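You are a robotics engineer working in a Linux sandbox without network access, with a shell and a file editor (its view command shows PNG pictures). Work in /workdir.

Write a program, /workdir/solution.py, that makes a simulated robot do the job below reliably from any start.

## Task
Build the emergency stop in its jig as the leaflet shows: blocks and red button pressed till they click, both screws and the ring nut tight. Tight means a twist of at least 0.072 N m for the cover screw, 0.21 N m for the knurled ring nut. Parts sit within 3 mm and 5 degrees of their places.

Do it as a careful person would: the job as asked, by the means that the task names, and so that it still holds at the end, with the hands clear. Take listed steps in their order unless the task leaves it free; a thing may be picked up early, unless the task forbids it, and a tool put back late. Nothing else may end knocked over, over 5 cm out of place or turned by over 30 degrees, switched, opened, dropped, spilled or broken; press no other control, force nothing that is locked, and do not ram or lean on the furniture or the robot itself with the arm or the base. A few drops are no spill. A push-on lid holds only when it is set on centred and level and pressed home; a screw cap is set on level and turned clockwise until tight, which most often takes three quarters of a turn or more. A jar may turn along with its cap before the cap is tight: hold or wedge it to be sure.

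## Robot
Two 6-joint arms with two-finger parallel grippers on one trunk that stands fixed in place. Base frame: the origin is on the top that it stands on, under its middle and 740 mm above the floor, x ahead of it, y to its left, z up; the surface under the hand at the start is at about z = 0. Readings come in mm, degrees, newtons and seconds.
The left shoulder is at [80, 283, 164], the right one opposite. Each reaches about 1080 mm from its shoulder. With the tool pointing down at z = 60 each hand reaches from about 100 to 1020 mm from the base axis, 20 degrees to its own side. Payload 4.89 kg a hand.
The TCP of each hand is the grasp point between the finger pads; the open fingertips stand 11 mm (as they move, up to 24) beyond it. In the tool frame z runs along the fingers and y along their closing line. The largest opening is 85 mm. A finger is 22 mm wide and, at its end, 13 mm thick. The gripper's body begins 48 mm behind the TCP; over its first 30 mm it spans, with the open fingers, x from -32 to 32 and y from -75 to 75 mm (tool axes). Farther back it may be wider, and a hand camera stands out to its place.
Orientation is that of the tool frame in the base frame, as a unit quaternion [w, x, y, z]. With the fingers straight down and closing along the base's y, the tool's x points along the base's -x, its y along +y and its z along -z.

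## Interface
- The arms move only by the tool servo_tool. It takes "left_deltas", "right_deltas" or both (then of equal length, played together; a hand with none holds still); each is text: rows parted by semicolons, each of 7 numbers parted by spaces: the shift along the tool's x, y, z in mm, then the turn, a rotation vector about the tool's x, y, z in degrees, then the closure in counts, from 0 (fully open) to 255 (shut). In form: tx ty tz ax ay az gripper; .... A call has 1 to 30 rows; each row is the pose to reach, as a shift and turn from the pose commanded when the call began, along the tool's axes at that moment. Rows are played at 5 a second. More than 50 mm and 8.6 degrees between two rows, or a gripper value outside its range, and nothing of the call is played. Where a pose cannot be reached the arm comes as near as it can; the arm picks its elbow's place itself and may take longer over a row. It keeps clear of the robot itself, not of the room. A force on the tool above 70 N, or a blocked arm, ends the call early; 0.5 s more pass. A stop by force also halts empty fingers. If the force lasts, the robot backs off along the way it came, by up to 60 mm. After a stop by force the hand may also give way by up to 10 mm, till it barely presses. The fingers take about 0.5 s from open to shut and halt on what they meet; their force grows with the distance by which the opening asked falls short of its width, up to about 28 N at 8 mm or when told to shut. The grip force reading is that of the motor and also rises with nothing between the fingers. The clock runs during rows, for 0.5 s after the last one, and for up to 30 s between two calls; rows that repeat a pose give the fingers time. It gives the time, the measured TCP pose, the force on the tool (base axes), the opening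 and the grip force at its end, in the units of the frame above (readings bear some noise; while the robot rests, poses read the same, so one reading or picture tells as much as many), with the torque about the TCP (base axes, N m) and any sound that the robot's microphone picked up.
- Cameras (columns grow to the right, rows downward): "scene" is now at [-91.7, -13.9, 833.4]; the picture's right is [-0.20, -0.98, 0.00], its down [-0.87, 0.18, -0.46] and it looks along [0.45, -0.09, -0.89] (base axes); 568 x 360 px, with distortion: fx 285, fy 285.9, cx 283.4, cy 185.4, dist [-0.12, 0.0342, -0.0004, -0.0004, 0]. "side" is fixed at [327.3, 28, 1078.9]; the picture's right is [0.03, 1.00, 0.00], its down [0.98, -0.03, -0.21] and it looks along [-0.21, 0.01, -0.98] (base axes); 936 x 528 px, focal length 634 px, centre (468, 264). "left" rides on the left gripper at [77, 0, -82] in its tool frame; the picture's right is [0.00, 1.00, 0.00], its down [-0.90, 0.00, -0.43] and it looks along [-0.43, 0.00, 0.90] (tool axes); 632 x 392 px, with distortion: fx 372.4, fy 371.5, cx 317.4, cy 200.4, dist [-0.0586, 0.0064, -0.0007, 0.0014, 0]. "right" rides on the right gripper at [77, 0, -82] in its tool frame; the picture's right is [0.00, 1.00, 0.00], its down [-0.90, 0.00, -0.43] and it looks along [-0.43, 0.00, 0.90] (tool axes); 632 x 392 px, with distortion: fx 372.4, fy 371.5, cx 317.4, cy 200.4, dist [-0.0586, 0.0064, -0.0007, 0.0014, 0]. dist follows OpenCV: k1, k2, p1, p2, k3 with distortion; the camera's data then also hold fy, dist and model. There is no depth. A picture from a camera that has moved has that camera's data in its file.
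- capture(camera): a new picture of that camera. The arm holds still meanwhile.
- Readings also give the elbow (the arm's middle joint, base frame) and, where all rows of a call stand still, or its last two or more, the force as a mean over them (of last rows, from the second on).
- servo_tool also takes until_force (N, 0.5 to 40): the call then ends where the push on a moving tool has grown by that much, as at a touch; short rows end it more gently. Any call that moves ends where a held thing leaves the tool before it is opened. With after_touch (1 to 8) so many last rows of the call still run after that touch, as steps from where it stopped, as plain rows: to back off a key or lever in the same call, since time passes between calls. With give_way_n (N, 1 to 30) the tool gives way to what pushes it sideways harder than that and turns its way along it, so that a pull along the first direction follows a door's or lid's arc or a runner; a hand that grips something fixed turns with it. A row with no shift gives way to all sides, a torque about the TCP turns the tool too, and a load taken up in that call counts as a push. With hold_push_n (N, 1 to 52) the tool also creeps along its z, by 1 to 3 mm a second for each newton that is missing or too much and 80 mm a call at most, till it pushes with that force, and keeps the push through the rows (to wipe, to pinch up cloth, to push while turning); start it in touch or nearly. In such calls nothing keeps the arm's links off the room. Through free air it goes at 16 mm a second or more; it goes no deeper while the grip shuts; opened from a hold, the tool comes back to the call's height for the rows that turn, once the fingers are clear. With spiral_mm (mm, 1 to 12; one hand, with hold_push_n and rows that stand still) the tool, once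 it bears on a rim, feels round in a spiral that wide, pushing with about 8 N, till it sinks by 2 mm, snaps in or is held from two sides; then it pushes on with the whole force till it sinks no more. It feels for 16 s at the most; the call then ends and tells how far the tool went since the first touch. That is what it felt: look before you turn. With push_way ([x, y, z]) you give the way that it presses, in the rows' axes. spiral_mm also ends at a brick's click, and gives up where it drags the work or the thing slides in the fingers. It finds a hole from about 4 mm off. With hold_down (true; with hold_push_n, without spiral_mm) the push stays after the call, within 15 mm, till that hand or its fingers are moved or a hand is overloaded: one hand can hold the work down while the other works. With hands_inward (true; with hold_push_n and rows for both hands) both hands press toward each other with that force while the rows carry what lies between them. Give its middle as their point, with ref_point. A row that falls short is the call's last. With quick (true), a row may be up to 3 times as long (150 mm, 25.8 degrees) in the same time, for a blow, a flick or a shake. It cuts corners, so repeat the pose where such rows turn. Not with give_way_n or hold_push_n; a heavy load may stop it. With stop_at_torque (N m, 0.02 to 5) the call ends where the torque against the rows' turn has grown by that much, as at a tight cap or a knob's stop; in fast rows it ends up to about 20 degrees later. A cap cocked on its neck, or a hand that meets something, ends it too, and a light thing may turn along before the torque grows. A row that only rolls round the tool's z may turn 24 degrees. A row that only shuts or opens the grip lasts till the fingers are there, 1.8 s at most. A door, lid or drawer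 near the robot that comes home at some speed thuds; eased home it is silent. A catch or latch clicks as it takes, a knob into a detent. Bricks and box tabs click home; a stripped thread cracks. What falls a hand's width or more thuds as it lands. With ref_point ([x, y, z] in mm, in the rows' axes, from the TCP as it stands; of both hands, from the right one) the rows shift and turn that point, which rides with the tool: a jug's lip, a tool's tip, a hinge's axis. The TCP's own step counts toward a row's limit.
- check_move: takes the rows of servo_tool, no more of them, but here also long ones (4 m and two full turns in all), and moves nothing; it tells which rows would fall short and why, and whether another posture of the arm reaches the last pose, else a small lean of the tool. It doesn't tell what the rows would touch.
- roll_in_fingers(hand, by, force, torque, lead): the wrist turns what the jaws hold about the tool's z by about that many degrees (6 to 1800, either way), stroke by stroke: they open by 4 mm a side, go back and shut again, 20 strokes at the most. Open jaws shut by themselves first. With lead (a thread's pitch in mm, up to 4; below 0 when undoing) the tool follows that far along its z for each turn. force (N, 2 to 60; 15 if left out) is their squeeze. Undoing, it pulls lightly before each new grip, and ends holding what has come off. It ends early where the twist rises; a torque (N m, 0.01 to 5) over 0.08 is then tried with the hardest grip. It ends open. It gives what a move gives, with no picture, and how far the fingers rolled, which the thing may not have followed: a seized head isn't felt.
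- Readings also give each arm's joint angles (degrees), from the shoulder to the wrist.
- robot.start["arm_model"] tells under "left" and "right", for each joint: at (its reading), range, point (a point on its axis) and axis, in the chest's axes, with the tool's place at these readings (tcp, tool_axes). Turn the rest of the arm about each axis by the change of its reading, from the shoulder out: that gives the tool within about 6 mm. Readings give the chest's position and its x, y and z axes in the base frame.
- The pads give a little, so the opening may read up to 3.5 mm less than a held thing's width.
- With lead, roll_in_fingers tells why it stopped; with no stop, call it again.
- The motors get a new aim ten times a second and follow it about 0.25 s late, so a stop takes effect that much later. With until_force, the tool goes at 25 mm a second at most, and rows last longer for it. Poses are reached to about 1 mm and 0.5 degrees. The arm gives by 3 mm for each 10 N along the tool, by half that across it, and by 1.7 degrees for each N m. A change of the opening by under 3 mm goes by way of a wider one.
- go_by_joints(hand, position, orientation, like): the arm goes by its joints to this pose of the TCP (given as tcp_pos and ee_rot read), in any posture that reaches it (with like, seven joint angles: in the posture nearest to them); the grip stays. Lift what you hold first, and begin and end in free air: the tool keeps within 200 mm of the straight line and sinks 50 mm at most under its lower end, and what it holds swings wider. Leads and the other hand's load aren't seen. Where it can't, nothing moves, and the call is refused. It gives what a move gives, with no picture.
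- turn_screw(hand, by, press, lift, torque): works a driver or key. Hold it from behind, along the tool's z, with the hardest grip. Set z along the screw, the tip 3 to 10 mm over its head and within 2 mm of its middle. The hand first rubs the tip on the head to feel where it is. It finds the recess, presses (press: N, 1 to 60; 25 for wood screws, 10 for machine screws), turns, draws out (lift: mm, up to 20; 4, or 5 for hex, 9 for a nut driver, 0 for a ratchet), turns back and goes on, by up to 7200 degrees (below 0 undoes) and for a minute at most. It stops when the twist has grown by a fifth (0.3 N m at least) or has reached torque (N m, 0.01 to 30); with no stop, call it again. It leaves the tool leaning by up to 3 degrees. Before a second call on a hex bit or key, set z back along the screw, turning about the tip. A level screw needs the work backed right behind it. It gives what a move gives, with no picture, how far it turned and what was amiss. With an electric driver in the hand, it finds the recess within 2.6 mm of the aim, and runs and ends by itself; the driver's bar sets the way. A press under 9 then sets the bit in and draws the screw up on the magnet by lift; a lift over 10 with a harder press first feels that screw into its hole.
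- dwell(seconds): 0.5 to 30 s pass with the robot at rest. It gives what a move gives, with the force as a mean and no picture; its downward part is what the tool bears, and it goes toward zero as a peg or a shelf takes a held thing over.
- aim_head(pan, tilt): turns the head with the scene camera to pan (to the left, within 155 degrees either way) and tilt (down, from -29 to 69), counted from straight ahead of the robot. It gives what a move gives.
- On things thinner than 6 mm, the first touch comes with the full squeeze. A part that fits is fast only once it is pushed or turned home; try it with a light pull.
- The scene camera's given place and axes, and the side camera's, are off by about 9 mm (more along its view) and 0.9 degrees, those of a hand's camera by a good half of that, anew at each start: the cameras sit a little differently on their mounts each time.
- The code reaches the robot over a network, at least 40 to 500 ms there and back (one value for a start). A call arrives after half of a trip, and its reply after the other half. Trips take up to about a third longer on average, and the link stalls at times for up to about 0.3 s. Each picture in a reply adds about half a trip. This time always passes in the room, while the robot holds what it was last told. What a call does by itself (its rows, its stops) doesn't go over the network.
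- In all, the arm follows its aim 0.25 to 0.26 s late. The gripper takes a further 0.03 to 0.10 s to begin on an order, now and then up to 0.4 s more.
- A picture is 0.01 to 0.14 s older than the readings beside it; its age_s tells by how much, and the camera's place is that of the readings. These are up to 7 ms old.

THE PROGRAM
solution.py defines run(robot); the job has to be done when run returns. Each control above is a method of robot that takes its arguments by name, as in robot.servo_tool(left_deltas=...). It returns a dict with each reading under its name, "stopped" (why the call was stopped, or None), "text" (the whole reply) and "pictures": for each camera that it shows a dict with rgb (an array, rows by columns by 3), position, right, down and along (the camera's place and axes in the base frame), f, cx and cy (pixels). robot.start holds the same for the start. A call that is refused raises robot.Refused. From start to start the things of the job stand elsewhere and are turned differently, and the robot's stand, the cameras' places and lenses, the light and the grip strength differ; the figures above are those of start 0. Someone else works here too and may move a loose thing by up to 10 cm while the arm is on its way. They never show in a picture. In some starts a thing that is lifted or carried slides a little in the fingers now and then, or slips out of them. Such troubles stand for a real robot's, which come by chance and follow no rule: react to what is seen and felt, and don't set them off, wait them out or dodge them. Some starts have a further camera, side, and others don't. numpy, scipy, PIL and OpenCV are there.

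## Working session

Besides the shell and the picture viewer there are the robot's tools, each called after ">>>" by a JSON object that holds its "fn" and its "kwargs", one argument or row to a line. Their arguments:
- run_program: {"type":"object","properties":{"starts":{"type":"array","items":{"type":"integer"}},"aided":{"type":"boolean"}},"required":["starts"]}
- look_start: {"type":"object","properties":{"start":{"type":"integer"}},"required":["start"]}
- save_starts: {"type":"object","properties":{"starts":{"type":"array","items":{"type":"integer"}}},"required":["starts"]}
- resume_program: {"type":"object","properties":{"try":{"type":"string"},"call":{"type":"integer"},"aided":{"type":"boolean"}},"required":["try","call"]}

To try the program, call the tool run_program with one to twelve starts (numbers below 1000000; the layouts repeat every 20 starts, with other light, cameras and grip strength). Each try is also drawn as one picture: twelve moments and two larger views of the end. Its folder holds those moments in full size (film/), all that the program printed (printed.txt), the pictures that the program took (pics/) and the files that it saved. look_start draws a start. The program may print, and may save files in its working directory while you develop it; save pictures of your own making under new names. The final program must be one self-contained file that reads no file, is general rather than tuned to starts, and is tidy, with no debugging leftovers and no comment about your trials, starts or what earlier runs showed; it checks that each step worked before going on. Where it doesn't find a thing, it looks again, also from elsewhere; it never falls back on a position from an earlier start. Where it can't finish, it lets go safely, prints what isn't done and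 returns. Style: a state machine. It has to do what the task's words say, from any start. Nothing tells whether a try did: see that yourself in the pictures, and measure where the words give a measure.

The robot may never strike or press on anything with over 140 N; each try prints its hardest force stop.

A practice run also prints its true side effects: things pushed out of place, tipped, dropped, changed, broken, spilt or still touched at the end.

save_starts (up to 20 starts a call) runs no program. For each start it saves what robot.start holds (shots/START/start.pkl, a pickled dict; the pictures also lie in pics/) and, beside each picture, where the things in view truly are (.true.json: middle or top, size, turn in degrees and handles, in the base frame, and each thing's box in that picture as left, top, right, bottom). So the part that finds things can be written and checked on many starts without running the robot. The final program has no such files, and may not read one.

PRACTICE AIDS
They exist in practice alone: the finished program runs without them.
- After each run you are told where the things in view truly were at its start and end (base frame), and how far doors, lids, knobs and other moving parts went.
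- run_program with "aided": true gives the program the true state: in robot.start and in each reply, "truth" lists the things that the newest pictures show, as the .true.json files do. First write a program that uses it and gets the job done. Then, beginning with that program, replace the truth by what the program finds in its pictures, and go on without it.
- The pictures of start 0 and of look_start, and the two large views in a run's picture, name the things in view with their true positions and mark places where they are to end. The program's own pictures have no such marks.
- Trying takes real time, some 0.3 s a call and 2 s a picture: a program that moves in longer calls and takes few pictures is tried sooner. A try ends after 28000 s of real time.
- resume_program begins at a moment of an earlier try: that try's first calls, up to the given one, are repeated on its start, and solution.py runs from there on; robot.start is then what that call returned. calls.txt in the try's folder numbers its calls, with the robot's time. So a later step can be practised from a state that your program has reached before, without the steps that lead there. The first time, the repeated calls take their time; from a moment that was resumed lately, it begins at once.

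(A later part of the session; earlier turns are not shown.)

```bash
cd /workdir; cat src/f_grips.py src/g_scout.py; cat dev/t_held.py dev/lib.py; cat lg.sh; ls runs | tail -20
```

```text
# ------------------------------------------------------------------- grips

HOVER = 75.0        # the hand looks at a thing from this far behind its grip
LEANS = (0, 8, -8, 16, -16, 28, -28, 45, -45, 55, -55)


@dataclass
class Pinch:
    """Where the pads close on a shape."""
    z: float                # the height on the shape
    width: float
    depth: float            # how far beyond the TCP that point then lies
    across: float = None    # the closing line's bearing on the shape; None if it is round
    offsets: tuple = (0,)   # shifts along the pads that still hold
    cost: float = 0.0


BLOCK_OFFSETS = (0, 4, -4)
PINCHES = {
    CONTACT: [Pinch(33, 32, 16, 0, BLOCK_OFFSETS), Pinch(33, 14, 17, 90, (0, 8, -8), cost=45)],
    TERMINAL: [Pinch(33, 38, 15.5, 0, BLOCK_OFFSETS), Pinch(33, 12, 17, 90, (0, 10, -10), cost=45)],
    COVER: [Pinch(22, 58, 10, 90, (0, 12, -12, 25, -25))],
    SCREW: [Pinch(42, 9, 13)],
    RING: [Pinch(2, 54, 17.5)],
    NUT: [Pinch(6.5, 32, 19)],
    BUTTON: [Pinch(28, 40, 15.5)],
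    DRIVER: [Pinch(140, 33, 11), Pinch(112, 25, 12, cost=60)],
}


@dataclass(eq=False)
class Grip:
    """One way to take a thing, and the tool's pose where the thing is to go."""
    tool: Pose
    width: float
    opening: float
    cost: float
    arm: Arm = None
    end: Pose = None

    @property
    def hover(self):
        return self.tool.shifted(-HOVER * self.tool.R[:, 2])


def lean_of(tool):
    return 180 - tool.tilt


def closing_lines(thing, pinch):
    """The bearings of the level lines along which the jaws can close on the thing."""
    if pinch.across is None and abs(thing.pose.R[2, 2]) > 0.98:
        return thing.pose.yaw + np.arange(0, 360, 15)
    line = np.cross(UP, thing.pose.R[:, 2]) if pinch.across is None else thing.pose.R @ toward(pinch.across)
    return [bearing(line), bearing(-line)] if abs(line[2]) < 0.2 else []


def grips_on(thing, leans=LEANS):
    grips = []
    for pinch in PINCHES[thing.shape]:
        point = thing.pose.apply(pinch.z * UP)
        for line, lean, offset in itertools.product(closing_lines(thing, pinch), leans, pinch.offsets):
            tool = pointing_down(point + offset * toward(line + 90), line - 90, lean)
            tool = tool.shifted(-pinch.depth * tool.R[:, 2])
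            lowest = tool.apply([(x, 0, fingertip(pinch.width)) for x in (-11, 11)])[:, 2].min()
            lift = max(0.0, thing.ground + 1.5 - lowest)
            cost = pinch.cost + 1.5 * abs(lean) + 0.8 * abs(offset) + 3 * lift
            grips += [Grip(tool.raised(lift), pinch.width, pinch.width + spare, cost + extra)
                      for spare, extra in ((18, 0), (9, 20))]
    return grips


def strain(arm, poses, tool, without=()):
    """A cost for each pose: infinite where the arm cannot stand, small where it has ample room."""
    own, bench = arm.own_room(poses, tool).min(1), arm.bench_room(poses, tool, without)
    bar = MAST_BAR.gap(*arm.body(poses, tool)[3])
    cost = np.maximum(25 - own, 0) + 2 * np.maximum(6 - bench, 0) + 0.5 * np.clip(-bar, 0, 30)
    return np.where((own > 0) & (bench > 0), cost, np.inf)


def crowding(arm, poses, tool):
    """A cost for the room that the other arm can leave to this one at these poses."""
    gaps = [g for _, g in arm.partner.parking(arm.body(poses, tool))]
    return max(0.0, PARKED_GAP - max(gaps)) if gaps else np.inf


def reachable_grips(arms, thing, grips):
    """The grips that one of the arms can take, cheapest first."""
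    found = []
    for arm, opening in itertools.product(arms, {g.opening for g in grips}):
        some, tool = [g for g in grips if g.opening == opening], tool_spheres(opening)
        costs = np.max([strain(arm, [g.tool.shifted(-back * g.tool.R[:, 2]) for g in some], tool, [thing])
                        for back in (0, 25, HOVER)], axis=0)
        fits = thing.gap(arm.body([g.tool for g in some], tool)[3]) > 0
        found += [replace(g, arm=arm, cost=g.cost + cost + 0.02 * norm(g.tool.p - arm.aim.p))
                  for g, cost, ok in zip(some, costs, fits) if ok and cost < np.inf]
    return sorted(found, key=lambda g: g.cost)


def sweep_strain(arm, poses, tool, without=()):
    """A cost for the room that the hand has to roll both ways from each pose."""
    return np.sum([np.minimum(strain(arm, [q.turned(angle * UP) for q in poses], tool, without), 40)
                   for angle in (-90, -45, 45, 90)], axis=0)


def ending_at(seats, sweeping=False):
    """A function that gives the best tool pose that brings a load to one of the seats (pose, cost), and its cost."""
    def ending(arm, load):
        ends = [(seat @ load.pose.inv(), cost) for seat, cost in seats]
        ends = [(end, cost) for end, cost in ends if lean_of(end) < 60]
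        if not ends:
            return None, np.inf
        poses, tool = [end for end, _ in ends], tool_spheres(load.width + 8)
        costs = np.max([strain(arm, [q.raised(h) for q in poses], tool, [load.thing]) for h in (0, 60)], axis=0)
        costs += [cost + 1.5 * lean_of(end) for end, cost in ends]
        if sweeping:
            costs += 0.3 * sweep_strain(arm, poses, tool, [load.thing])
        return poses[np.argmin(costs)], costs.min()
    return ending


def choose_grip(arms, thing, ending, shunned=()):
    """The cheapest way to take the thing and bring it to its end, or None."""
    best = None
    for grip in reachable_grips(arms, thing, grips_on(thing)):
        if best and grip.cost > best.cost - 10:
            break
        if any(g.arm is grip.arm and g.tool.angle_to(grip.tool) < 12 for g in shunned):
            continue
        end, cost = ending(grip.arm, Load(thing, grip.tool.inv() @ thing.pose, grip.width))
        cost += grip.cost
        if cost < (best.cost if best else np.inf):
            cost += crowding(grip.arm, [grip.tool, grip.hover], tool_spheres(grip.opening))
            cost += crowding(grip.arm, [end, end.raised(60)], tool_spheres(grip.opening))
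            if cost < (best.cost if best else np.inf):
                best = replace(grip, end=end, cost=cost)
    return best


def turning_poses(arm, point, tool, without=()):
    """Upright poses at the point from which the hand can roll, with their costs, best first."""
    poses = [pointing_down(point, yaw) for yaw in range(0, 360, 15)]
    costs = np.max([strain(arm, [q.raised(h) for q in poses], tool, without) for h in (0, 50)], axis=0)
    costs += sweep_strain(arm, poses, tool, without) + [0.03 * arm.aim.angle_to(q) for q in poses]
    costs += 0.1 * norm(point - arm.aim.p) + crowding(arm, [poses[np.argmin(costs)]], tool)
    return [(poses[i], costs[i]) for i in np.argsort(costs) if costs[i] < np.inf]


def resting_places(rig, thing):
    """Seats (pose, cost) at the roomiest places on the bench, between the arms' bases and the other things."""
    others = [t for t in rig.standing() if t is not thing]
    bases = np.array([arm.base * (1 - UP) for arm in rig.arms.values()])
    outline = np.vstack([bases] + [t.pose.apply(t.shape.corners) for t in others if t.shape is not LEAFLET])
    hull = cv2.convexHull(outline[:, :2].astype(np.float32))
    spots = np.array([(x, y, 20.0) for x in range(-100, 500, 20) for y in range(-400, 401, 20)
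                      if cv2.pointPolygonTest(hull, (x, y), True) > 15])
    dots = spots[:, None], np.zeros(1)
    room = np.min([t.gap(dots) for t in others] + [gap(dots, MAST) - 30, gap(dots, (bases, np.full(2, 170)))], axis=0)
    rest = Pose(0 * UP, turn(RESTS[thing.shape][0]))
    rest = rest.shifted(-rest.apply(thing.shape.middle))
    rest = rest.raised(-rest.apply(thing.shape.corners)[:, 2].min())
    return [(upright(*spots[i, :2], 0, yaw) @ rest, max(80 - room[i], 0))
            for i in np.argsort(-room)[:16:4] for yaw in range(0, 360, 45)]


# ----------------------------------------------------------------- looking

OVERVIEWS = ((230, 190, 180), (230, 190, 0), (200, 300, 90), (330, 120, -90), (150, 120, 135), (380, 260, -135))
CALIBRATION_VIEWS = ((210, 0), (250, 60), (200, -30), (260, -70), (190, 25), (230, -10), (280, 40), (220, 50))


class Scout:
    """Finds the things on the bench with the hands' cameras."""

    def __init__(self, rig):
        self.rig = rig
        self.mistakes = []      # (shape, point) of finds that did not hold

    def free_arms(self):
        return [arm for arm in self.rig.arms.values() if not arm.load]

    @staticmethod
    def look_from(arm, pose):
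        """The view from this pose, as a list that is empty if the arm cannot get there."""
        arm.opening = 85.0
        return [arm.look()] if succeeds(arm.travel, pose) else []

    def overviews(self):
        """Views of the bench from high up, each from another place."""
        for (x, y, yaw), arm in itertools.product(OVERVIEWS, self.free_arms()):
            side = SIDE[arm.hand]
            yield from self.look_from(arm, pointing_down([x, side * y, 480], side * yaw))

    def closeups(self, point, distances=(210, 300), sides=2):
        """Views of a point from several distances and sides."""
        for distance in distances:
            options = [(arm, pose) for arm in sorted(self.free_arms(), key=lambda a: norm(a.aim.p - point))
                       for pose in arm.lookouts(point, distance)]
            used = []
            for arm, pose in options:
                if len(used) < sides and all(pose.angle_to(q) > 80 for q in used):
                    used.append(pose)
                    yield from self.look_from(arm, pose)

    def finds(self, views, thing, near=None):
        """The credible finds of the thing in these views, best first."""
        others = [t for t in self.rig.standing() if t is not thing]
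        finds = [find for view in views for find in Finder(view, thing.shape, others).finds(near)]
        finds = [f for f in finds if f.credible(thing.shape) and not any(
            shape is thing.shape and norm(f.pose.apply(shape.middle) - point) < 8 for shape, point in self.mistakes)]
        return sorted(finds, key=lambda f: -f.score)

    def disbelieve(self, thing):
        self.mistakes.append((thing.shape, thing.middle))
        thing.pose = None

    def spot(self, views, thing, near=None):
        """Gives the thing the pose of its best find, if there is one."""
        finds = self.finds(views, thing, near)
        if finds:
            thing.pose, thing.ground, thing.doubt = finds[0].pose, finds[0].ground, 2.0
        return bool(finds)

    def locate(self, thing):
        """Looks for a thing: where it was last, then over the whole bench, then place by place."""
        places = [vec(x, y, 0) for x in (130, 290, 0) for y in (0, -190, 190, -380, 380)]
        views = itertools.chain(() if thing.trail is None else self.closeups(thing.trail), self.overviews(),
                                *[self.closeups(place, (280,), 1) for place in places])
        if not any(self.spot([view], thing) for view in views):
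            raise Failed(f"the {thing.name} is nowhere to be seen")

    def confirm(self, view, thing):
        """Measures a thing in a close view; one that is not there loses its pose."""
        before, middle = thing.pose, thing.middle
        finds = self.finds([view], thing, middle)
        if not finds:
            return thing.lose(middle)
        find = max(finds, key=lambda f: f.score + 0.3 * (norm(f.pose.apply(thing.shape.middle) - middle) < 20))
        thing.pose, thing.ground, thing.doubt = likest(find.pose, before, thing.shape), find.ground, 1.0

    def neighbour_moved(self, view, target):
        """Follows the loose things round the target; tells whether one of them has been moved."""
        moved = False
        for thing in self.rig.standing():
            if thing is not target and thing.loose and norm(thing.middle - target.middle) < 200:
                finds = self.finds([view], thing, thing.middle)
                shifts = [norm(f.pose.apply(thing.shape.middle) - thing.middle) for f in finds]
                if finds and min(shifts) > 15 and finds[0].overlap > 0.8 and finds[0].agreement > 0.7:
                    thing.pose, thing.ground, moved = finds[0].pose, finds[0].ground, True
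        return moved

    def calibrate(self, arm, jig):
        """Finds the camera's place on the hand from views of the jig.  Gives the jig's pose and,
        for each way round that the case may lie, its pose and agreement."""
        views, rough = [], []
        for distance, aside in CALIBRATION_VIEWS:
            poses = arm.lookouts(jig.middle, distance, aside)
            poses.sort(key=lambda q: -min([80] + [q.angle_to(view.tool) for view in views]))
            for view in itertools.islice((v for q in poses[:3] for v in self.look_from(arm, q)), 1):
                for find in Finder(view, JIG, []).finds(jig.pose.p, 60)[:1]:
                    views.append(view)
                    rough.append(likest(find.pose, jig.pose, JIG))
            if len(views) >= 5:
                fits = [calibrate(arm, views, rough, jig.pose, jig.pose.turned(yaw * UP)) for yaw in (0, 180)]
                mount, pose, _, agreements = max(fits, key=lambda fit: fit[3][1].mean())
                if agreements[0].mean() > 0.6 and agreements[1].mean() > 0.7:
                    arm.mount = mount
                    return pose, [(fit[2], fit[3][1].mean()) for fit in fits]
        raise Failed(f"the {arm.hand} camera's views of the jig do not agree")


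def likest(pose, other, shape):
    """Among the poses in which the shape looks the same, the one that is turned most like the other."""
    if shape.period == 0 and pose.tilt < 5 and other.tilt < 5:
        return Pose(pose.p, other.R)
    twins = [pose] + [pose @ upright(yaw=180)] * (shape.period == 180)
    return min(twins, key=other.angle_to)
exec(open('/workdir/dev/lib.py').read())
import re
key=sys.argv[1]; pats=sys.argv[2:]
KEY={'screwdriver':'driver','screw':'cover screw','contact':'contact block','terminal':'terminal block','cover':'switch cover','legend':'legend','nut':'nut','button':'button'}
for d in sorted(sum([glob.glob('/workdir/runs/'+p) for p in pats],[])):
    last=None
    for f in sorted(glob.glob(d+'/p*.pkl')):
        o=pickle.load(open(f,'rb'))
        if not o['load']: last=None; continue
        name=o['load'][0]
        if key not in name.split(): continue
        v=run_view(f); shape=DRIVER if key=='screwdriver' else PARTS[name][0]
        prior=last[1] if last and last[0]==(name,o['hand']) else v.load[1]
        t0=time.time(); pose,a=fit_held(v,shape,prior); last=((name,o['hand']),pose)
        m=shape.middle-(3.5*UP if shape is DRIVER else 0)
        T=[t for t in o['truth'] or [] if KEY[key] in t['name']]
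        if not T: continue
        w=(v.tool@pose).apply(m); t=min(T,key=lambda t:norm(t['centre']-w))
        print(f[-20:-4],o['hand'][0],'at',pose.p.round(1),'err(tool)',(v.tool.R.T@(w-t['centre'])).round(1),'prior err',(v.tool.R.T@((v.tool@prior).apply(m)-t['centre'])).round(1),f'a{a:.2f} {time.time()-t0:.1f}s')
import glob,os,json,pickle,time,sys
for f in sorted(glob.glob('/workdir/src/*.py'))+['/workdir/dev/truth.py']: exec(compile(open(f).read(),f,'exec'))
np.set_printoptions(precision=2,suppress=True,linewidth=170)
class Fake:
    """Kinematic stand-in for the robot."""
    class Refused(Exception): pass
    def __init__(s,start):
        s.start=start; s.now=dict(start); s.n=0; s.rows=0
    def servo_tool(s,**kw):
        s.n+=1
        for h in SIDE:
            if h+'_deltas' in kw:
                rows=np.array([r.split() for r in kw[h+'_deltas'].split(';')],float); s.rows+=len(rows)
                P=[Pose(vec(0,0,0),np.eye(3))]+[Pose(r[:3],turn(r[3:6])) for r in rows]
                for a,b in zip(P,P[1:]): assert norm(a.p-b.p)<50 and a.angle_to(b)<8.6,(norm(a.p-b.p),a.angle_to(b))
                q=Pose(np.array(s.now[h+'_tcp_pos']),Rotation.from_quat(np.roll(s.now[h+'_ee_rot'],-1)).as_matrix())@P[-1]
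                s.now[h+'_tcp_pos']=list(q.p); s.now[h+'_ee_rot']=list(np.roll(Rotation.from_matrix(q.R).as_quat(),1)); s.now[h+'_width']=85-rows[-1,6]/3
        s.now['stopped']=None; s.now['text']=''
        return dict(s.now)
def start_truth(s):
    T=[]
    for f in glob.glob(f'/workdir/shots/{s}/pics/*.true.json'): T+=json.load(open(f))['things']
    return T
def tyaw(q): return round(bearing((turn(-swing(-UP,q.R[:,2]))@q.R@DOWNWARD)[:,0]))
def rundir(s): return glob.glob(f'/workdir/runs/03[012]_start{s}')[0]
DRV={2:(57,198,78),3:(256,-220,-103),8:(31,228,77),11:(99,131,89),15:(265,-199,-99),16:(81,238,72),17:(23,206,63)}
LEAF={2:(-196,-12,90),8:(-177,-96,90),16:(-174,49,86),17:(-189,82,94)}
def load_rig(s):
    st=pickle.load(open(rundir(s)+'/start.pkl','rb')); T=start_truth(s)
    if s in DRV: T.append(dict(name='driver',centre=[*DRV[s][:2],15],yaw=DRV[s][2]))
    if s in LEAF: T.append(dict(name='leaflet',centre=[*LEAF[s][:2],133],yaw=LEAF[s][2]))
    rig=Rig(Fake(st),true_things(T)); rig.floor=0; rig.dir=rundir(s)
    f=f'/workdir/dev/mount{s}.pkl'
    rig.good={h:Pose(*v) for h,v in pickle.load(open(f,'rb')).items()} if os.path.exists(f) else None
    return rig
def load_view(rig,name):
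    o=pickle.load(open(name if '/' in name else f'{rig.dir}/{name}.pkl','rb')); rig.readings.update(o['readings']); a=rig.arms[o['hand']]; a.opening=0
    v=a.view_of(o['picture']); v.truth=o.get('truth'); return v
def overlay(v,items,sc=2,box=None,blind=False):
    im=v.rgb[:,:,::-1].astype(np.uint8).copy()
    if blind: cv2.drawContours(im,cv2.findContours(v.blind,cv2.RETR_LIST,cv2.CHAIN_APPROX_NONE)[0],-1,(0,255,255),1)
    im=cv2.resize(im,None,fx=sc,fy=sc,interpolation=cv2.INTER_CUBIC); U=[]
    for shape,pose in items:
        uv=v.project(pose.apply(shape.edges(pose.inv().apply(v.pose.p))[0])); U.append(uv)
        for q in uv: cv2.circle(im,tuple(np.round(((np.clip(q,-999,999)+.5)*sc-.5)*8).astype(int)),8,(255,0,255),-1,cv2.LINE_AA,3)
    if box:
        c=np.clip(((U[0].min(0)+U[0].max(0))/2*sc).astype(int),0,(v.size*sc).astype(int)); im=cv2.copyMakeBorder(im,box,box,box,box,0); im=im[c[1]+box//2:c[1]+box//2+box,c[0]+box//2:c[0]+box//2+box]
    return im
def sheet(ims,cols,f='/workdir/v/a.png'):
    ims=list(ims)
    while len(ims)%cols: ims.append(ims[0]*0)
    cv2.imwrite(f,np.vstack([np.hstack(ims[i:i+cols]) for i in range(0,len(ims),cols)]))
def run_view(f):
    """A saved picture as a View with its own mount; also its load."""
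    o=pickle.load(open(f,'rb')); d=os.path.dirname(f)
    if d not in RIGS: RIGS[d]=Rig(Fake(pickle.load(open(d+'/start.pkl','rb'))),[])
    rig=RIGS[d]; rig.readings.update(o['readings']); a=rig.arms[o['hand']]; a.opening=0; a.mount=Pose(*o['mount'])
    v=a.view_of(o['picture']); v.truth=o.get('truth'); v.load=o['load'] and (o['load'][0],Pose(*o['load'][1:])); return v
RIGS={}
#!/bin/bash
# lg.sh run_start FROM TO [width]: compact log
sed -n "/STEP $2 /,/STEP ${3:-ZZZ} /p" /workdir/runs/$1/log.txt | grep -v -E ' n1 .*g[0-9]+ *$| pic p| dwell ' | sed -e 's/the force on the tool changed by as much as was asked.*/F/; s/stopped in row/st/; s/  */ /g; s/until_force/uf/' -e "s/{'by.*}//; s/the twist at the wrist rose.*/TWIST/; s/fingers rolled/rolled/; s/ servo / /; s/'hold_push_n'/hp/; s/'stop_at_torque'/sat/" | cut -c1-${4:-220}
031_start8
031_start9
032_start14
032_start15
032_start16
032_start17
032_start18
032_start19
033_start2
033_start6
034_start0
034_start2
034_start6
035_start0
036_start0
036_start1
036_start2
036_start3
036_start4
036_start6
```

```bash
cd /workdir; ./lg.sh 036_start0 RUN_FIRST_SCREW SECOND_SCREW 260 | head -40; ./lg.sh 036_start6 RUN_FIRST_SCREW SECOND_SCREW 260 | head -30;  ./lg.sh 036_start6 TIGHTEN_FIRST_SCREW ZZZ 200 | head -120
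```

```text
STEP RUN_FIRST_SCREW call 134 t300 real 297
 #135 t302 r n3 [129.2 1. 134.9] y120 l0.1 F[-0.2 -0.2 0.7] w18.7 g0 
 #136 t305 r n11 [129.9 0.6 92.1] y120 l0.1 F[-1.6 -0.3 1.1] w18.7 g0 {'uf': 4} 
 #139 t325 roll_ r n1 [130.4 0.9 88.9] y-60 l0.2 F[ 0.4 0.5 -0.7] w14.7 g0  rolled: 360.0 | strokes: 3
 #140 t326 r n3 [130.4 0.9 88.9] y-60 l0.2 F[-0.7 -0.2 -0.4] w18.6 g0 
 #141 t331 r n21 [130.1 0.6 91.2] y105 l0.2 F[ 0.4 -0.2 0.5] w18.6 g0 
 #142 t332 r n2 [129.3 0.9 91.1] y120 l0.2 F[-0.1 0.6 0.3] w18.6 g0 
 #144 t351 roll_ r n1 [130.6 1.3 89.7] y-60 l0.1 F[ 0.3 0.1 -0.4] w14.6 g0  rolled: 360.0 | strokes: 3
 #145 t352 r n3 [130.6 1.3 89.6] y-60 l0.1 F[ 0.5 -0.6 0.6] w18.8 g0 
 #146 t357 r n21 [131. 1. 90.6] y104 l0.1 F[-0.4 0.4 -1.1] w18.8 g0 
 #147 t358 r n2 [129.9 1.3 90.5] y120 l0.3 F[ 1. 0. -0.3] w18.8 g0 
 #148 t376 roll_ r n1 [129.8 0.4 89.6] y-60 l0.5 F[0.2 0.5 0.1] w14.6 g0  rolled: 360.0 | strokes: 3
 #149 t378 r n3 [129.8 0.4 89.6] y-60 l0.5 F[-0.5 0.7 0.7] w18.8 g0 
 #150 t383 r n21 [130.2 1. 90.8] y105 l0.6 F[0.4 0.7 1. ] w18.8 g0 
 #151 t384 r n2 [130.2 1.2 90.8] y120 l0.0 F[0.4 0.3 0.3] w18.8 g0 
 #152 t402 roll_ r n1 [129.9 0.1 89.8] y-60 l0.2 F[0.5 0.7 0.6] w14.5 g0  rolled: 360.0 | strokes: 3
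 #153 t404 r n3 [129.9 0.1 89.8] y-60 l0.2 F[-0.9 -0.7 0.9] w18.9 g0 
 #154 t408 r n21 [129.2 1.3 90.5] y105 l0.3 F[-0.1 0.4 0.1] w18.9 g0 
 #155 t409 r n2 [130.1 1.4 90.6] y120 l0.1 F[-0.2 0.5 0.1] w18.9 g0 
 #156 t428 roll_ r n1 [130.3 1.3 89.4] y-60 l0.6 F[ 0.1 -0.1 -0.3] w14.7 g0  rolled: 360.0 | strokes: 3
 #157 t429 r n3 [130.3 1.3 89.4] y-60 l0.6 F[-0.7 -0.2 -0.2] w18.8 g0 
 #158 t434 r n21 [129.3 0.8 89.6] y104 l0.1 F[-0.7 -0.7 -0.6] w18.8 g0 
 #159 t435 r n2 [130. 0.9 90.2] y120 l0.2 F[ 0.6 -0.7 -0.3] w18.8 g0 
 #160 t453 roll_ r n1 [129.7 0.7 89.2] y-60 l0.3 F[-0.4 -0.1 -0.4] w14.9 g0  rolled: 360.0 | strokes: 3
 #161 t454 r n3 [129.8 0.7 89.2] y-60 l0.3 F[-0.2 0.2 0.7] w19.2 g0 
 #162 t459 r n21 [129.6 1.2 90. ] y104 l0.0 F[-0.7 -0.2 0.1] w19.2 g0 
 #163 t460 r n2 [129.7 1.4 91. ] y120 l0.1 F[ 0.2 -0.8 -0.5] w19.2 g0 
 #164 t463 roll_ r n1 [129.6 1.2 91.7] y120 l0.1 F[-0.2 0.6 -0.5] w0.0 g23  rolled: 0.0 | strokes: 0 | stopped: the jaws are shut, and hold nothing
 #165 t464 r n3 [128.7 1.6 91.8] y120 l0.0 F[-0.3 0.7 0.2] w18.8 g0 
 #167 t482 roll_ r n1 [130.1 -0.6 89.8] y109 l0.2 F[ 0. 0.2 -0.1] w13.0 g0  rolled: 12.0 | strokes: 2 | stopped: TWIST
 #168 t483 r n3 [130.1 -0.6 89.8] y109 l0.2 F[ 0.1 -0.2 -1.1] w18.6 g0 
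 #169 t485 r n3 [129.3 -0.2 143.9] y120 l0.3 F[-0.1 0.6 -0.8] w18.6 g0 
STEP SECOND_SCREW call 169 t485 real 470
STEP RUN_FIRST_SCREW call 130 t309 real 311
 #131 t311 r n3 [128.7 1.1 135.9] y120 l0.4 F[ 0. -0.7 1.2] w18.7 g0 
 #132 t314 r n11 [130.2 0.8 93.6] y120 l0.4 F[-0.1 -0.3 -0.3] w18.7 g0 {'uf': 4} 
 #135 t334 roll_ r n1 [130.1 0.7 88.9] y-60 l0.1 F[0. 0.4 0. ] w15.0 g0  rolled: 360.0 | strokes: 3
 #136 t335 r n3 [130.1 0.7 88.9] y-60 l0.1 F[0.7 0. 0.3] w19.0 g0 
 #137 t340 r n21 [130.5 1.7 90.1] y104 l0.2 F[ 0.9 0. -0.9] w19.0 g0 
 #138 t341 r n2 [130.6 1.7 90. ] y120 l0.3 F[-1.4 -0.7 -1.1] w19.0 g0 
 #140 t360 roll_ r n1 [129.7 1.5 90.1] y-60 l0.5 F[ 0.1 -0.8 -0.3] w14.8 g0  rolled: 360.0 | strokes: 3
 #141 t362 r n3 [129.7 1.5 90.1] y-60 l0.5 F[-0.9 0.3 0.1] w18.8 g0 
 #142 t367 r n21 [129.9 0.7 90. ] y104 l0.3 F[0.2 0.5 0.3] w18.8 g0 
 #143 t368 r n2 [130. 0.7 90.7] y120 l0.3 F[ 0.6 -0.1 0. ] w18.8 g0 
 #144 t387 roll_ r n1 [129.4 1.3 89.8] y-60 l0.3 F[ 0.5 -0.4 0.6] w15.0 g0  rolled: 360.0 | strokes: 3
 #145 t388 r n3 [129.4 1.3 89.8] y-60 l0.3 F[ 0.5 -0.3 -0.8] w18.8 g0 
 #146 t393 r n21 [129.4 1.6 90.6] y104 l0.2 F[0.4 0.9 0.8] w18.8 g0 
 #147 t394 r n2 [130.7 2. 90.5] y120 l0.2 F[ 1.1 -0.3 0. ] w18.8 g0 
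 #149 t414 roll_ r n1 [129.8 1.1 89.6] y-60 l0.3 F[ 0. -0.2 -0.4] w14.8 g0  rolled: 360.0 | strokes: 3
 #150 t415 r n3 [129.8 1.1 89.6] y-60 l0.3 F[ 0.4 -0.1 0.5] w18.4 g0 
 #151 t420 r n21 [130.4 0.8 90.1] y104 l0.3 F[ 0.6 0.1 -0.3] w18.4 g0 
 #152 t421 r n2 [130.3 0.9 90.8] y120 l0.3 F[ 0.4 0. -0.2] w18.4 g0 
 #153 t440 roll_ r n1 [130.4 1. 89.8] y-60 l0.2 F[0.1 0.1 0.4] w14.9 g0  rolled: 360.0 | strokes: 3
 #154 t441 r n3 [130.4 1. 89.8] y-60 l0.2 F[-0.5 0.7 -0.6] w19.2 g0 
 #155 t446 r n21 [129.9 1. 90.1] y104 l0.3 F[ 1. -0.1 0.4] w19.2 g0 
 #156 t447 r n2 [130. 0.8 90.8] y120 l0.3 F[-0.9 0.4 -0.8] w19.2 g0 
 #157 t465 roll_ r n1 [128.9 0.2 92.5] y-60 l0.4 F[ 0.1 -0.4 -0.1] w12.7 g0  rolled: 360.0 | strokes: 3
 #158 t467 r n3 [128.9 0.2 92.5] y-60 l0.4 F[-0.1 0. 0.7] w18.8 g0 
 #159 t472 r n21 [130. 1.6 91.1] y104 l0.4 F[ 0.6 -0.2 -0.2] w18.8 g0 
 #160 t473 r n2 [130.9 1.6 90.2] y120 l0.2 F[-0.2 -0.1 -0.3] w18.8 g0 
 #162 t492 roll_ r n1 [129.9 0.8 88.9] y-60 l0.1 F[-0.5 0.5 -0.5] w14.4 g0  rolled: 360.0 | strokes: 3
 #163 t494 r n3 [129.9 0.8 88.9] y-60 l0.1 F[-0.2 -0.4 -0.5] w18.7 g0 
 #164 t499 r n21 [129.6 0.7 140.4] y104 l0.3 F[-0.3 1.4 -0.3] w18.6 g0 
STEP TIGHTEN_FIRST_SCREW call 236 t817 real 703
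 grip screwdriver left y69 l0 w33 o51 c26 end [238.4 121.8 238.8] y-120 l42
 #237 t824 l n21 [221.2 -87. 117. ] y-16 l0.1 F[ 0.4 -0.8 0.2] w50.6 g0 
 #238 t827 l n13 [ 266.5 -184. 102.8] y69 l0.3 F[-0.6 -0.1 -0.2] w50.6 g0 
 confirm screwdriver [ 253. -222.1 14.1] y69.2 t88 TRUE [ 253. -224. 15.] y-110.0 t0 err [ 0. 1.9 -0.9]
 #240 t833 l n19 [ 267.2 -186.4 26.4] y69 l0.1 F[ 0. 0.8 -0.1] w50.6 g0 {'uf': 4} 
 #241 t835 l n3 [ 267.2 -186.4 26.1] y69 l0.1 F[-0.1 0. 0.3] w32.7 g31 
 #242 t837 l n5 [ 267.2 -186.1 70.9] y69 l0.1 F[-0.2 -0.4 -0.2] w0.2 g25 st 5 (left hand): the held thing left the tool; the commanded pose is now the measured one
PRINT Trouble with tightening the first screw: the screwdriver has left the left hand
STEP TIGHTEN_FIRST_SCREW call 242 t837 real 714
 #243 t839 l n4 [ 265.4 -194.7 113.9] y60 l0.2 F[-0.1 0.2 -0.3] w85.4 g0 
 finds screwdriver [(0.8, 0.48), (0.81, 0.46)]
 spot screwdriver (array([ 251.2, -219.9, 14.1]), 70, 88)
 grip screwdriver left y70 l0 w33 o51 c22 end [281.6 -58.2 238.8] y-60 l42
 #245 t843 l n4 [ 263.5 -183.7 102. ] y70 l0.2 F[-0.5 0.5 0.6] w51.3 g0 
 confirm screwdriver [ 251.7 -219.7 14.1] y70.6 t88 TRUE [ 250. -222. 15.] y-111.0 t22 err [ 1.7 2.3 -0.9]
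 #247 t849 l n19 [ 263.8 -183.5 26.7] y70 l0.2 F[-0.1 0.4 0.3] w51.3 g0 {'uf': 4} 
 #248 t850 l n3 [ 263.8 -183.5 26.6] y70 l0.3 F[ 0.2 0.5 -0.2] w32.8 g31 
 #249 t852 l n5 [ 264.7 -183.1 70.7] y70 l0.3 F[-0.8 0.2 -0.1] w32.8 g30 
 #250 t858 l n24 [282.2 -58.5 238.5] y-60 l42.3 F[-0.6 -0.2 -0.8] w32.8 g30 
 held screwdriver d[-0.3 -0. 1.7] rot[ 0.1 -1.8 -0.4] a0.40 at[139.1 -0.7 21.8] tilt 43.4 TRUE [271. -39. 202.] y120.0 t46 err [ 2. -3.6 0.4]
 #252 t864 r n20 [ 331.7 -140. 320.7] y120 l43.3 F[-0.2 -0.2 0.4] w51.7 g0 
 #253 t869 r n22 [301.2 -90.1 261.2] y120 l43.2 F[-0.3 -0.1 -0.7] w51.7 g0 {'uf': 4} 
 #254 t871 r n3 [301. -90.3 261.6] y120 l43.5 F[ 0. -0.1 0.8] w33.2 g31 
 #255 t872 l n3 [282.1 -58.5 238.4] y-60 l42.2 F[-0.3 -0.6 1.3] w55.1 g0 
 #256 t874 l n4 [254.7 -8.6 300.5] y-60 l42.4 F[-0.1 -0.3 -0.6] w55.1 g0 
 held screwdriver d[ 2.3 0.1 -1.4] rot[-0.1 0.2 -0. ] a0.38 at[ 2.9 0.2 180.8] tilt 43.3 TRUE [272. -39. 201.] y119.0 t47 err [ 2. -5.7 0.9]
 #258 t879 l n11 [357.6 169. 431.3] y-33 l0.3 F[-0.1 0.3 -0.1] w55.1 g0 
 #259 t883 r n14 [130.2 2.8 271. ] y170 l1.3 F[ 0. -0.2 -1.1] w33.2 g31 
 twist -0.004 F[ 0.1 0.2 -0.5] [114.0, 100.0]
 held screwdriver d[ 0.6 0.1 -0.7] rot[0.1 0.2 0. ] a0.45 at[ 3.8 0.1 180.1] tilt 1.0 TRUE [127. 4. 187.] y157.0 t86 err [ 4.7 -1.3 5.4]
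 case [0.09, -0.35, 0.0] -0.69
 #267 t893 r n14 [128.7 0.3 252. ] y170 l1.0 F[-0.6 0.2 0. ] w33.2 g31 {'uf': 3} st 8 (right hand): F
 #268 t900 r n30 [128.8 -0.2 251.4] y116 l1.3 F[ 0.8 -0.3 0.8] w33.2 g30 {hp: 9, sat: 0.07} st 28 (right hand): the torque grew by the amount asked; the commanded pose is now the measured one
 twist 0.016 F[-0.9 0.3 1. ] [113.0, 100.0]
 #274 t907 r n2 [129. 0.3 251.4] y112 l1.1 F[-0.2 0.4 7.4] w33.2 g30 {hp: 9} 
 twist 0.110 F[-1. -0.5 8.3] [111.0, 100.0]
 #280 t914 r n2 [129.4 0.5 251.2] y108 l1.1 F[-0.4 -0.4 10. ] w33.2 g31 {hp: 9} 
 twist 0.132 F[-1.2 -0.6 10. ] [106.0, 100.0]
 #286 t921 r n2 [129. 0. 251.1] y104 l1.3 F[-0.7 -1.1 10.3] w33.2 g31 {hp: 9} 
 twist 0.144 F[-0.4 -0.8 9.9] [103.0, 100.0]
 #292 t929 r n2 [129.3 -0.3 251.1] y100 l1.4 F[-1.2 -1.3 9.6] w33.2 g30 {hp: 9} 
 twist 0.180 F[-0.8 -0.4 10. ] [99.0, 100.0]
 #298 t936 r n4 [128.8 -0.6 265.7] y100 l1.4 F[ 1.6 0.8 -4.1] w33.2 g31 
STEP TIGHTEN_SECOND_SCREW call 298 t936 real 805
 #299 t940 r n12 [129.8 99.7 269.2] y154 l0.8 F[ 0.1 0.4 -0.7] w33.2 g31 
 twist -0.004 F[ 0.4 -0.8 -0.6] [129.0, 132.0]
 held screwdriver d[-0.4 0.2 -1.5] rot[-0.2 -0.9 -0. ] a0.44 at[ 1.7 0.5 178.5] tilt 1.4 TRUE [127. 102. 185.] y144.0 t86 err [ 4.4 -3. 7.1]
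 case [0.0, 0.0, 0.0] 0.0
 #307 t949 r n14 [129.4 99.4 262. ] y155 l0.9 F[-0.6 -0.2 1.2] w33.2 g30 {'uf': 3} st 2 (right hand): F
 #308 t960 r n30 [129.9 99.3 262. ] y95 l0.9 F[0. 1. 6.5] w33.2 g30 {hp: 9, sat: 0.07} 
 twist -0.010 F[-0.4 0.1 7.9] [128.0, 132.0]
 #314 t976 r n30 [129.7 99.6 261.8] y35 l1.1 F[-0.2 0.8 9.4] w32.7 g30 {hp: 9, sat: 0.07} 
 twist -0.004 F[ 0.1 -0.1 9. ] [128.0, 131.0]
 #320 t987 r n9 [129.4 99.7 261.8] y17 l1.2 F[0.5 0.5 6.6] w32.7 g30 {hp: 9, sat: 0.07} 
 twist -0.008 F[0.1 1. 7.2] [127.0, 131.0]
 #326 t994 r n1 [130.1 99.3 261.8] y15 l1.0 F[-0.6 1. 8.4] w32.7 g30 {hp: 9, sat: 0.07} 
 twist -0.004 F[0.4 0.3 8.1] [127.0, 131.0]
 #332 t1001 r n4 [128.7 99.8 278.7] y15 l0.9 F[0.4 1.4 0. ] w32.7 g30 
 #333 t1005 r n18 [130.9 98.2 266.1] y155 l0.5 F[ 0.4 -0.2 -0.1] w32.7 g30 
 held screwdriver d[ 0.3 0.1 -0.6] rot[-0.1 0.1 -0. ] a0.47 at[ 2.2 0.7 177.9] tilt 1.0 TRUE [129. 100. 182.] y148.0 t86 err [ 4. -3.1 7.7]
 case [0.0, 0.0, 0.0] 0.0
 #336 t1008 r n14 [130.3 99.1 261.9] y155 l0.4 F[0.3 0.3 0.7] w32.7 g30 {'uf': 3} st 2 (right hand): F
 #337 t1019 r n30 [130.4 99.2 261.8] y95 l0.9 F[0. 0.3 9.7] w32.7 g30 {hp: 9, sat: 0.07} 
 twist -0.000 F[ 0.3 -1. 9.3] [127.0, 130.0]
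 #343 t1036 r n30 [130.5 99.7 261.7] y35 l0.8 F[0.3 0.8 9. ] w32.7 g30 {hp: 9, sat: 0.07} 
 twist 0.000 F[-0.9 -0.1 8.7] [126.0, 130.0]
 #349 t1046 r n10 [130.9 99. 261.9] y15 l0.6 F[-0.3 -0.6 6.9] w32.7 g30 {hp: 9, sat: 0.07} 
 twist 0.026 F[0.3 0.1 7.2] [126.0, 129.0]
 #355 t1053 r n4 [130. 99.7 278.9] y15 l0.6 F[ 1.3 0.7 -0.9] w32.7 g30 
 #356 t1058 r n18 [129.1 99.3 264.9] y155 l0.8 F[ 0.5 0. -0.8] w32.7 g30 
 held screwdriver d[ 0.5 -0.2 0.1] rot[-0. -0.1 -0. ] a0.47 at[ 2.5 0.6 178. ] tilt 1.5 TRUE [127. 101. 181.] y149.0 t87 err [ 4.3 -2.9 7.3]
 case [0.0, 0.0, 0.0] 0.0
 #359 t1061 r n14 [129.3 98.8 262. ] y155 l0.8 F[ 0.7 -0.9 1.2] w32.7 g29 {'uf': 3} st 2 (right hand): F
 #360 t1072 r n30 [129.6 98.4 261.9] y95 l1.3 F[-0.1 0.9 10. ] w32.7 g30 {hp: 9, sat: 0.07} 
 twist -0.002 F[0.7 0.2 9.6] [125.0, 129.0]
 #366 t1088 r n30 [130.3 98.7 261.9] y35 l0.9 F[1.5 0.3 8.9] w32.7 g30 {hp: 9, sat: 0.07} 
 twist -0.006 F[-0.3 -0.2 10.1] [125.0, 128.0]
 #372 t1098 r n9 [129.4 98.8 261.9] y17 l1.2 F[1. 0. 6.6] w32.7 g30 {hp: 9, sat: 0.07} 
 twist 0.008 F[-0.2 -0.5 7.4] [125.0, 128.0]
 #378 t1106 r n4 [129.5 98.1 277.9] y17 l1.1 F[-0.3 0.1 -0.6] w32.7 g30 
 #379 t1110 r n18 [130.4 99. 265.9] y155 l0.8 F[-0.6 -0.6 -0.2] w32.7 g30 
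 held screwdriver d[ 0.4 -0.2 -0.3] rot[-0. -0.1 -0.1] a0.51 at[ 2.6 0.4 177.7] tilt 1.6 TRUE [129. 100. 182.] y151.0 t87 err [ 3.9 -2.6 7.6]
 case [0.0, 0.0, 0.0] 0.0
 #382 t1114 r n14 [130.6 99.3 261.8] y155 l0.7 F[-0.3 -0.5 1. ] w32.7 g30 {'uf': 3} st 2 (right hand): F
 #383 t1125 r n30 [130.7 100. 261.8] y95 l1.3 F[1.1 0.2 5.6] w32.7 g30 {hp: 9, sat: 0.07} 
 twist 0.016 F[-0.1 1.3 6.6] [124.0, 128.0]
 #389 t1141 r n30 [131. 100.1 261.8] y36 l1.2 F[ 0.4 -0.1 8. ] w32.7 g30 {hp: 9, sat: 0.07} 
 twist 0.008 F[ 0.2 -0.3 6.5] [124.0, 127.0]
 #395 t1151 r n10 [130.9 100.1 261.8] y15 l1.1 F[-0.2 -1.5 7.3] w32.7 g30 {hp: 9, sat: 0.07} 
 twist -0.006 F[-0.6 0.8 7.5] [124.0, 127.0]
 #401 t1159 r n4 [132. 99.6 278.4] y15 l1.0 F[ 0.1 1. -0.7] w32.7 g30 
 #402 t1163 r n18 [129.9 100. 264.9] y155 l0.9 F[ 0. 0.2 -0.4] w32.7 g29 
 held screwdriver d[ 0.5 -0.2 0. ] rot[ 0.1 0.4 -0. ] a0.47 at[ 3.9 -0. 177.8] tilt 1.3 TRUE [128. 101. 181.] y146.0 t87 err [ 4.9 -2.5 7.6]
 case [0.0, 0.0, 0.0] 0.0
 #405 t1167 r n14 [128.8 98.8 261.8] y155 l1.6 F[0.8 0.6 0.8] w32.7 g29 {'uf': 3} st 3 (right hand): F
 #406 t1178 r n30 [129.1 98.8 261.7] y95 l1.7 F[-0.3 -1.5 9.3] w32.7 g28 {hp: 9, sat: 0.07} 
 twist 0.004 F[ 0.6 -0.6 9.6] [123.0, 126.0]
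 #412 t1195 r n30 [128.9 98.9 261.7] y35 l1.7 F[ 1.1 -0.9 10. ] w32.7 g29 {hp: 9, sat: 0.07} 
 twist -0.004 F[-0.7 0.6 10.2] [122.0, 126.0]
 #418 t1205 r n10 [130.2 98.7 261.8] y15 l1.4 F[0.7 1.1 9.4] w32.7 g29 {hp: 9, sat: 0.07} 
 twist -0.018 F[0.3 0.1 9.3] [122.0, 126.0]
 #424 t1213 r n4 [129.7 97.9 277.7] y15 l1.4 F[-0.8 -0.5 -0.4] w32.7 g29 
 #425 t1217 r n18 [128.5 99.3 265.5] y155 l1.3 F[-0.2 0. -1.9] w31.7 g27 
 held screwdriver d[0.7 0.3 0.9] rot[-0.4 0. -0. ] a0.43 at[ 4.7 0.9 178.6] tilt 1.7 TRUE [126. 100. 178.] y158.0 t87 err [ 5.6 -2.4 10.2]
 case [0.0, 0.0, 0.0] 0.0
 #428 t1221 r n14 [130.2 98.8 265.4] y155 l1.7 F[ 0.3 -1.3 0.3] w31.7 g27 {'uf': 3} st 3 (right hand): F
 #429 t1231 r n30 [130.7 98.9 265.3] y95 l1.8 F[-1.2 0.5 7.7] w31.7 g27 {hp: 9, sat: 0.07} 
 twist 0.016 F[0.5 0.7 8.4] [122.0, 125.0]
 #435 t1246 r n30 [131. 99. 265.2] y35 l1.8 F[-0.4 -0.5 7.2] w31.7 g27 {hp: 9, sat: 0.07} 
 twist -0.008 F[-0.2 -0.6 8.2] [122.0, 125.0]
 #441 t1256 r n9 [130.9 99.1 265.2] y17 l1.8 F[ 0.4 -0.4 7.4] w31.7 g28 {hp: 9, sat: 0.07} 
 twist 0.000 F[0.5 0.4 7.2] [122.0, 125.0]
 #447 t1263 r n4 [129.7 98.8 281. ] y17 l1.8 F[-0.6 -0.4 -0.8] w31.7 g27 
 #448 t1268 r n18 [130.7 98. 266.6] y155 l1.7 F[-0.1 0.1 -0.6] w31.7 g27 
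 held screwdriver d[-0.2 0.2 1.1] rot[-0.1 0.1 0. ] a0.46 at[ 4.6 1.4 179.8] tilt 2.0 TRUE [128. 99. 180.] y158.0 t87 err [ 5.1 -2.4 8.2]
 case [0.0, 0.0, 0.0] 0.0
 #451 t1271 r n14 [129.9 99.5 265.1] y155 l1.3 F[-0.9 0. 0.8] w31.7 g27 {'uf': 3} st 2 (right hand): F
 #452 t1281 r n30 [130.1 99.8 265.1] y95 l1.9 F[ 0.5 -0.4 8.7] w31.7 g27 {hp: 9, sat: 0.07} 
 twist 0.002 F[ 0.5 -0.7 8.2] [121.0, 124.0]
```

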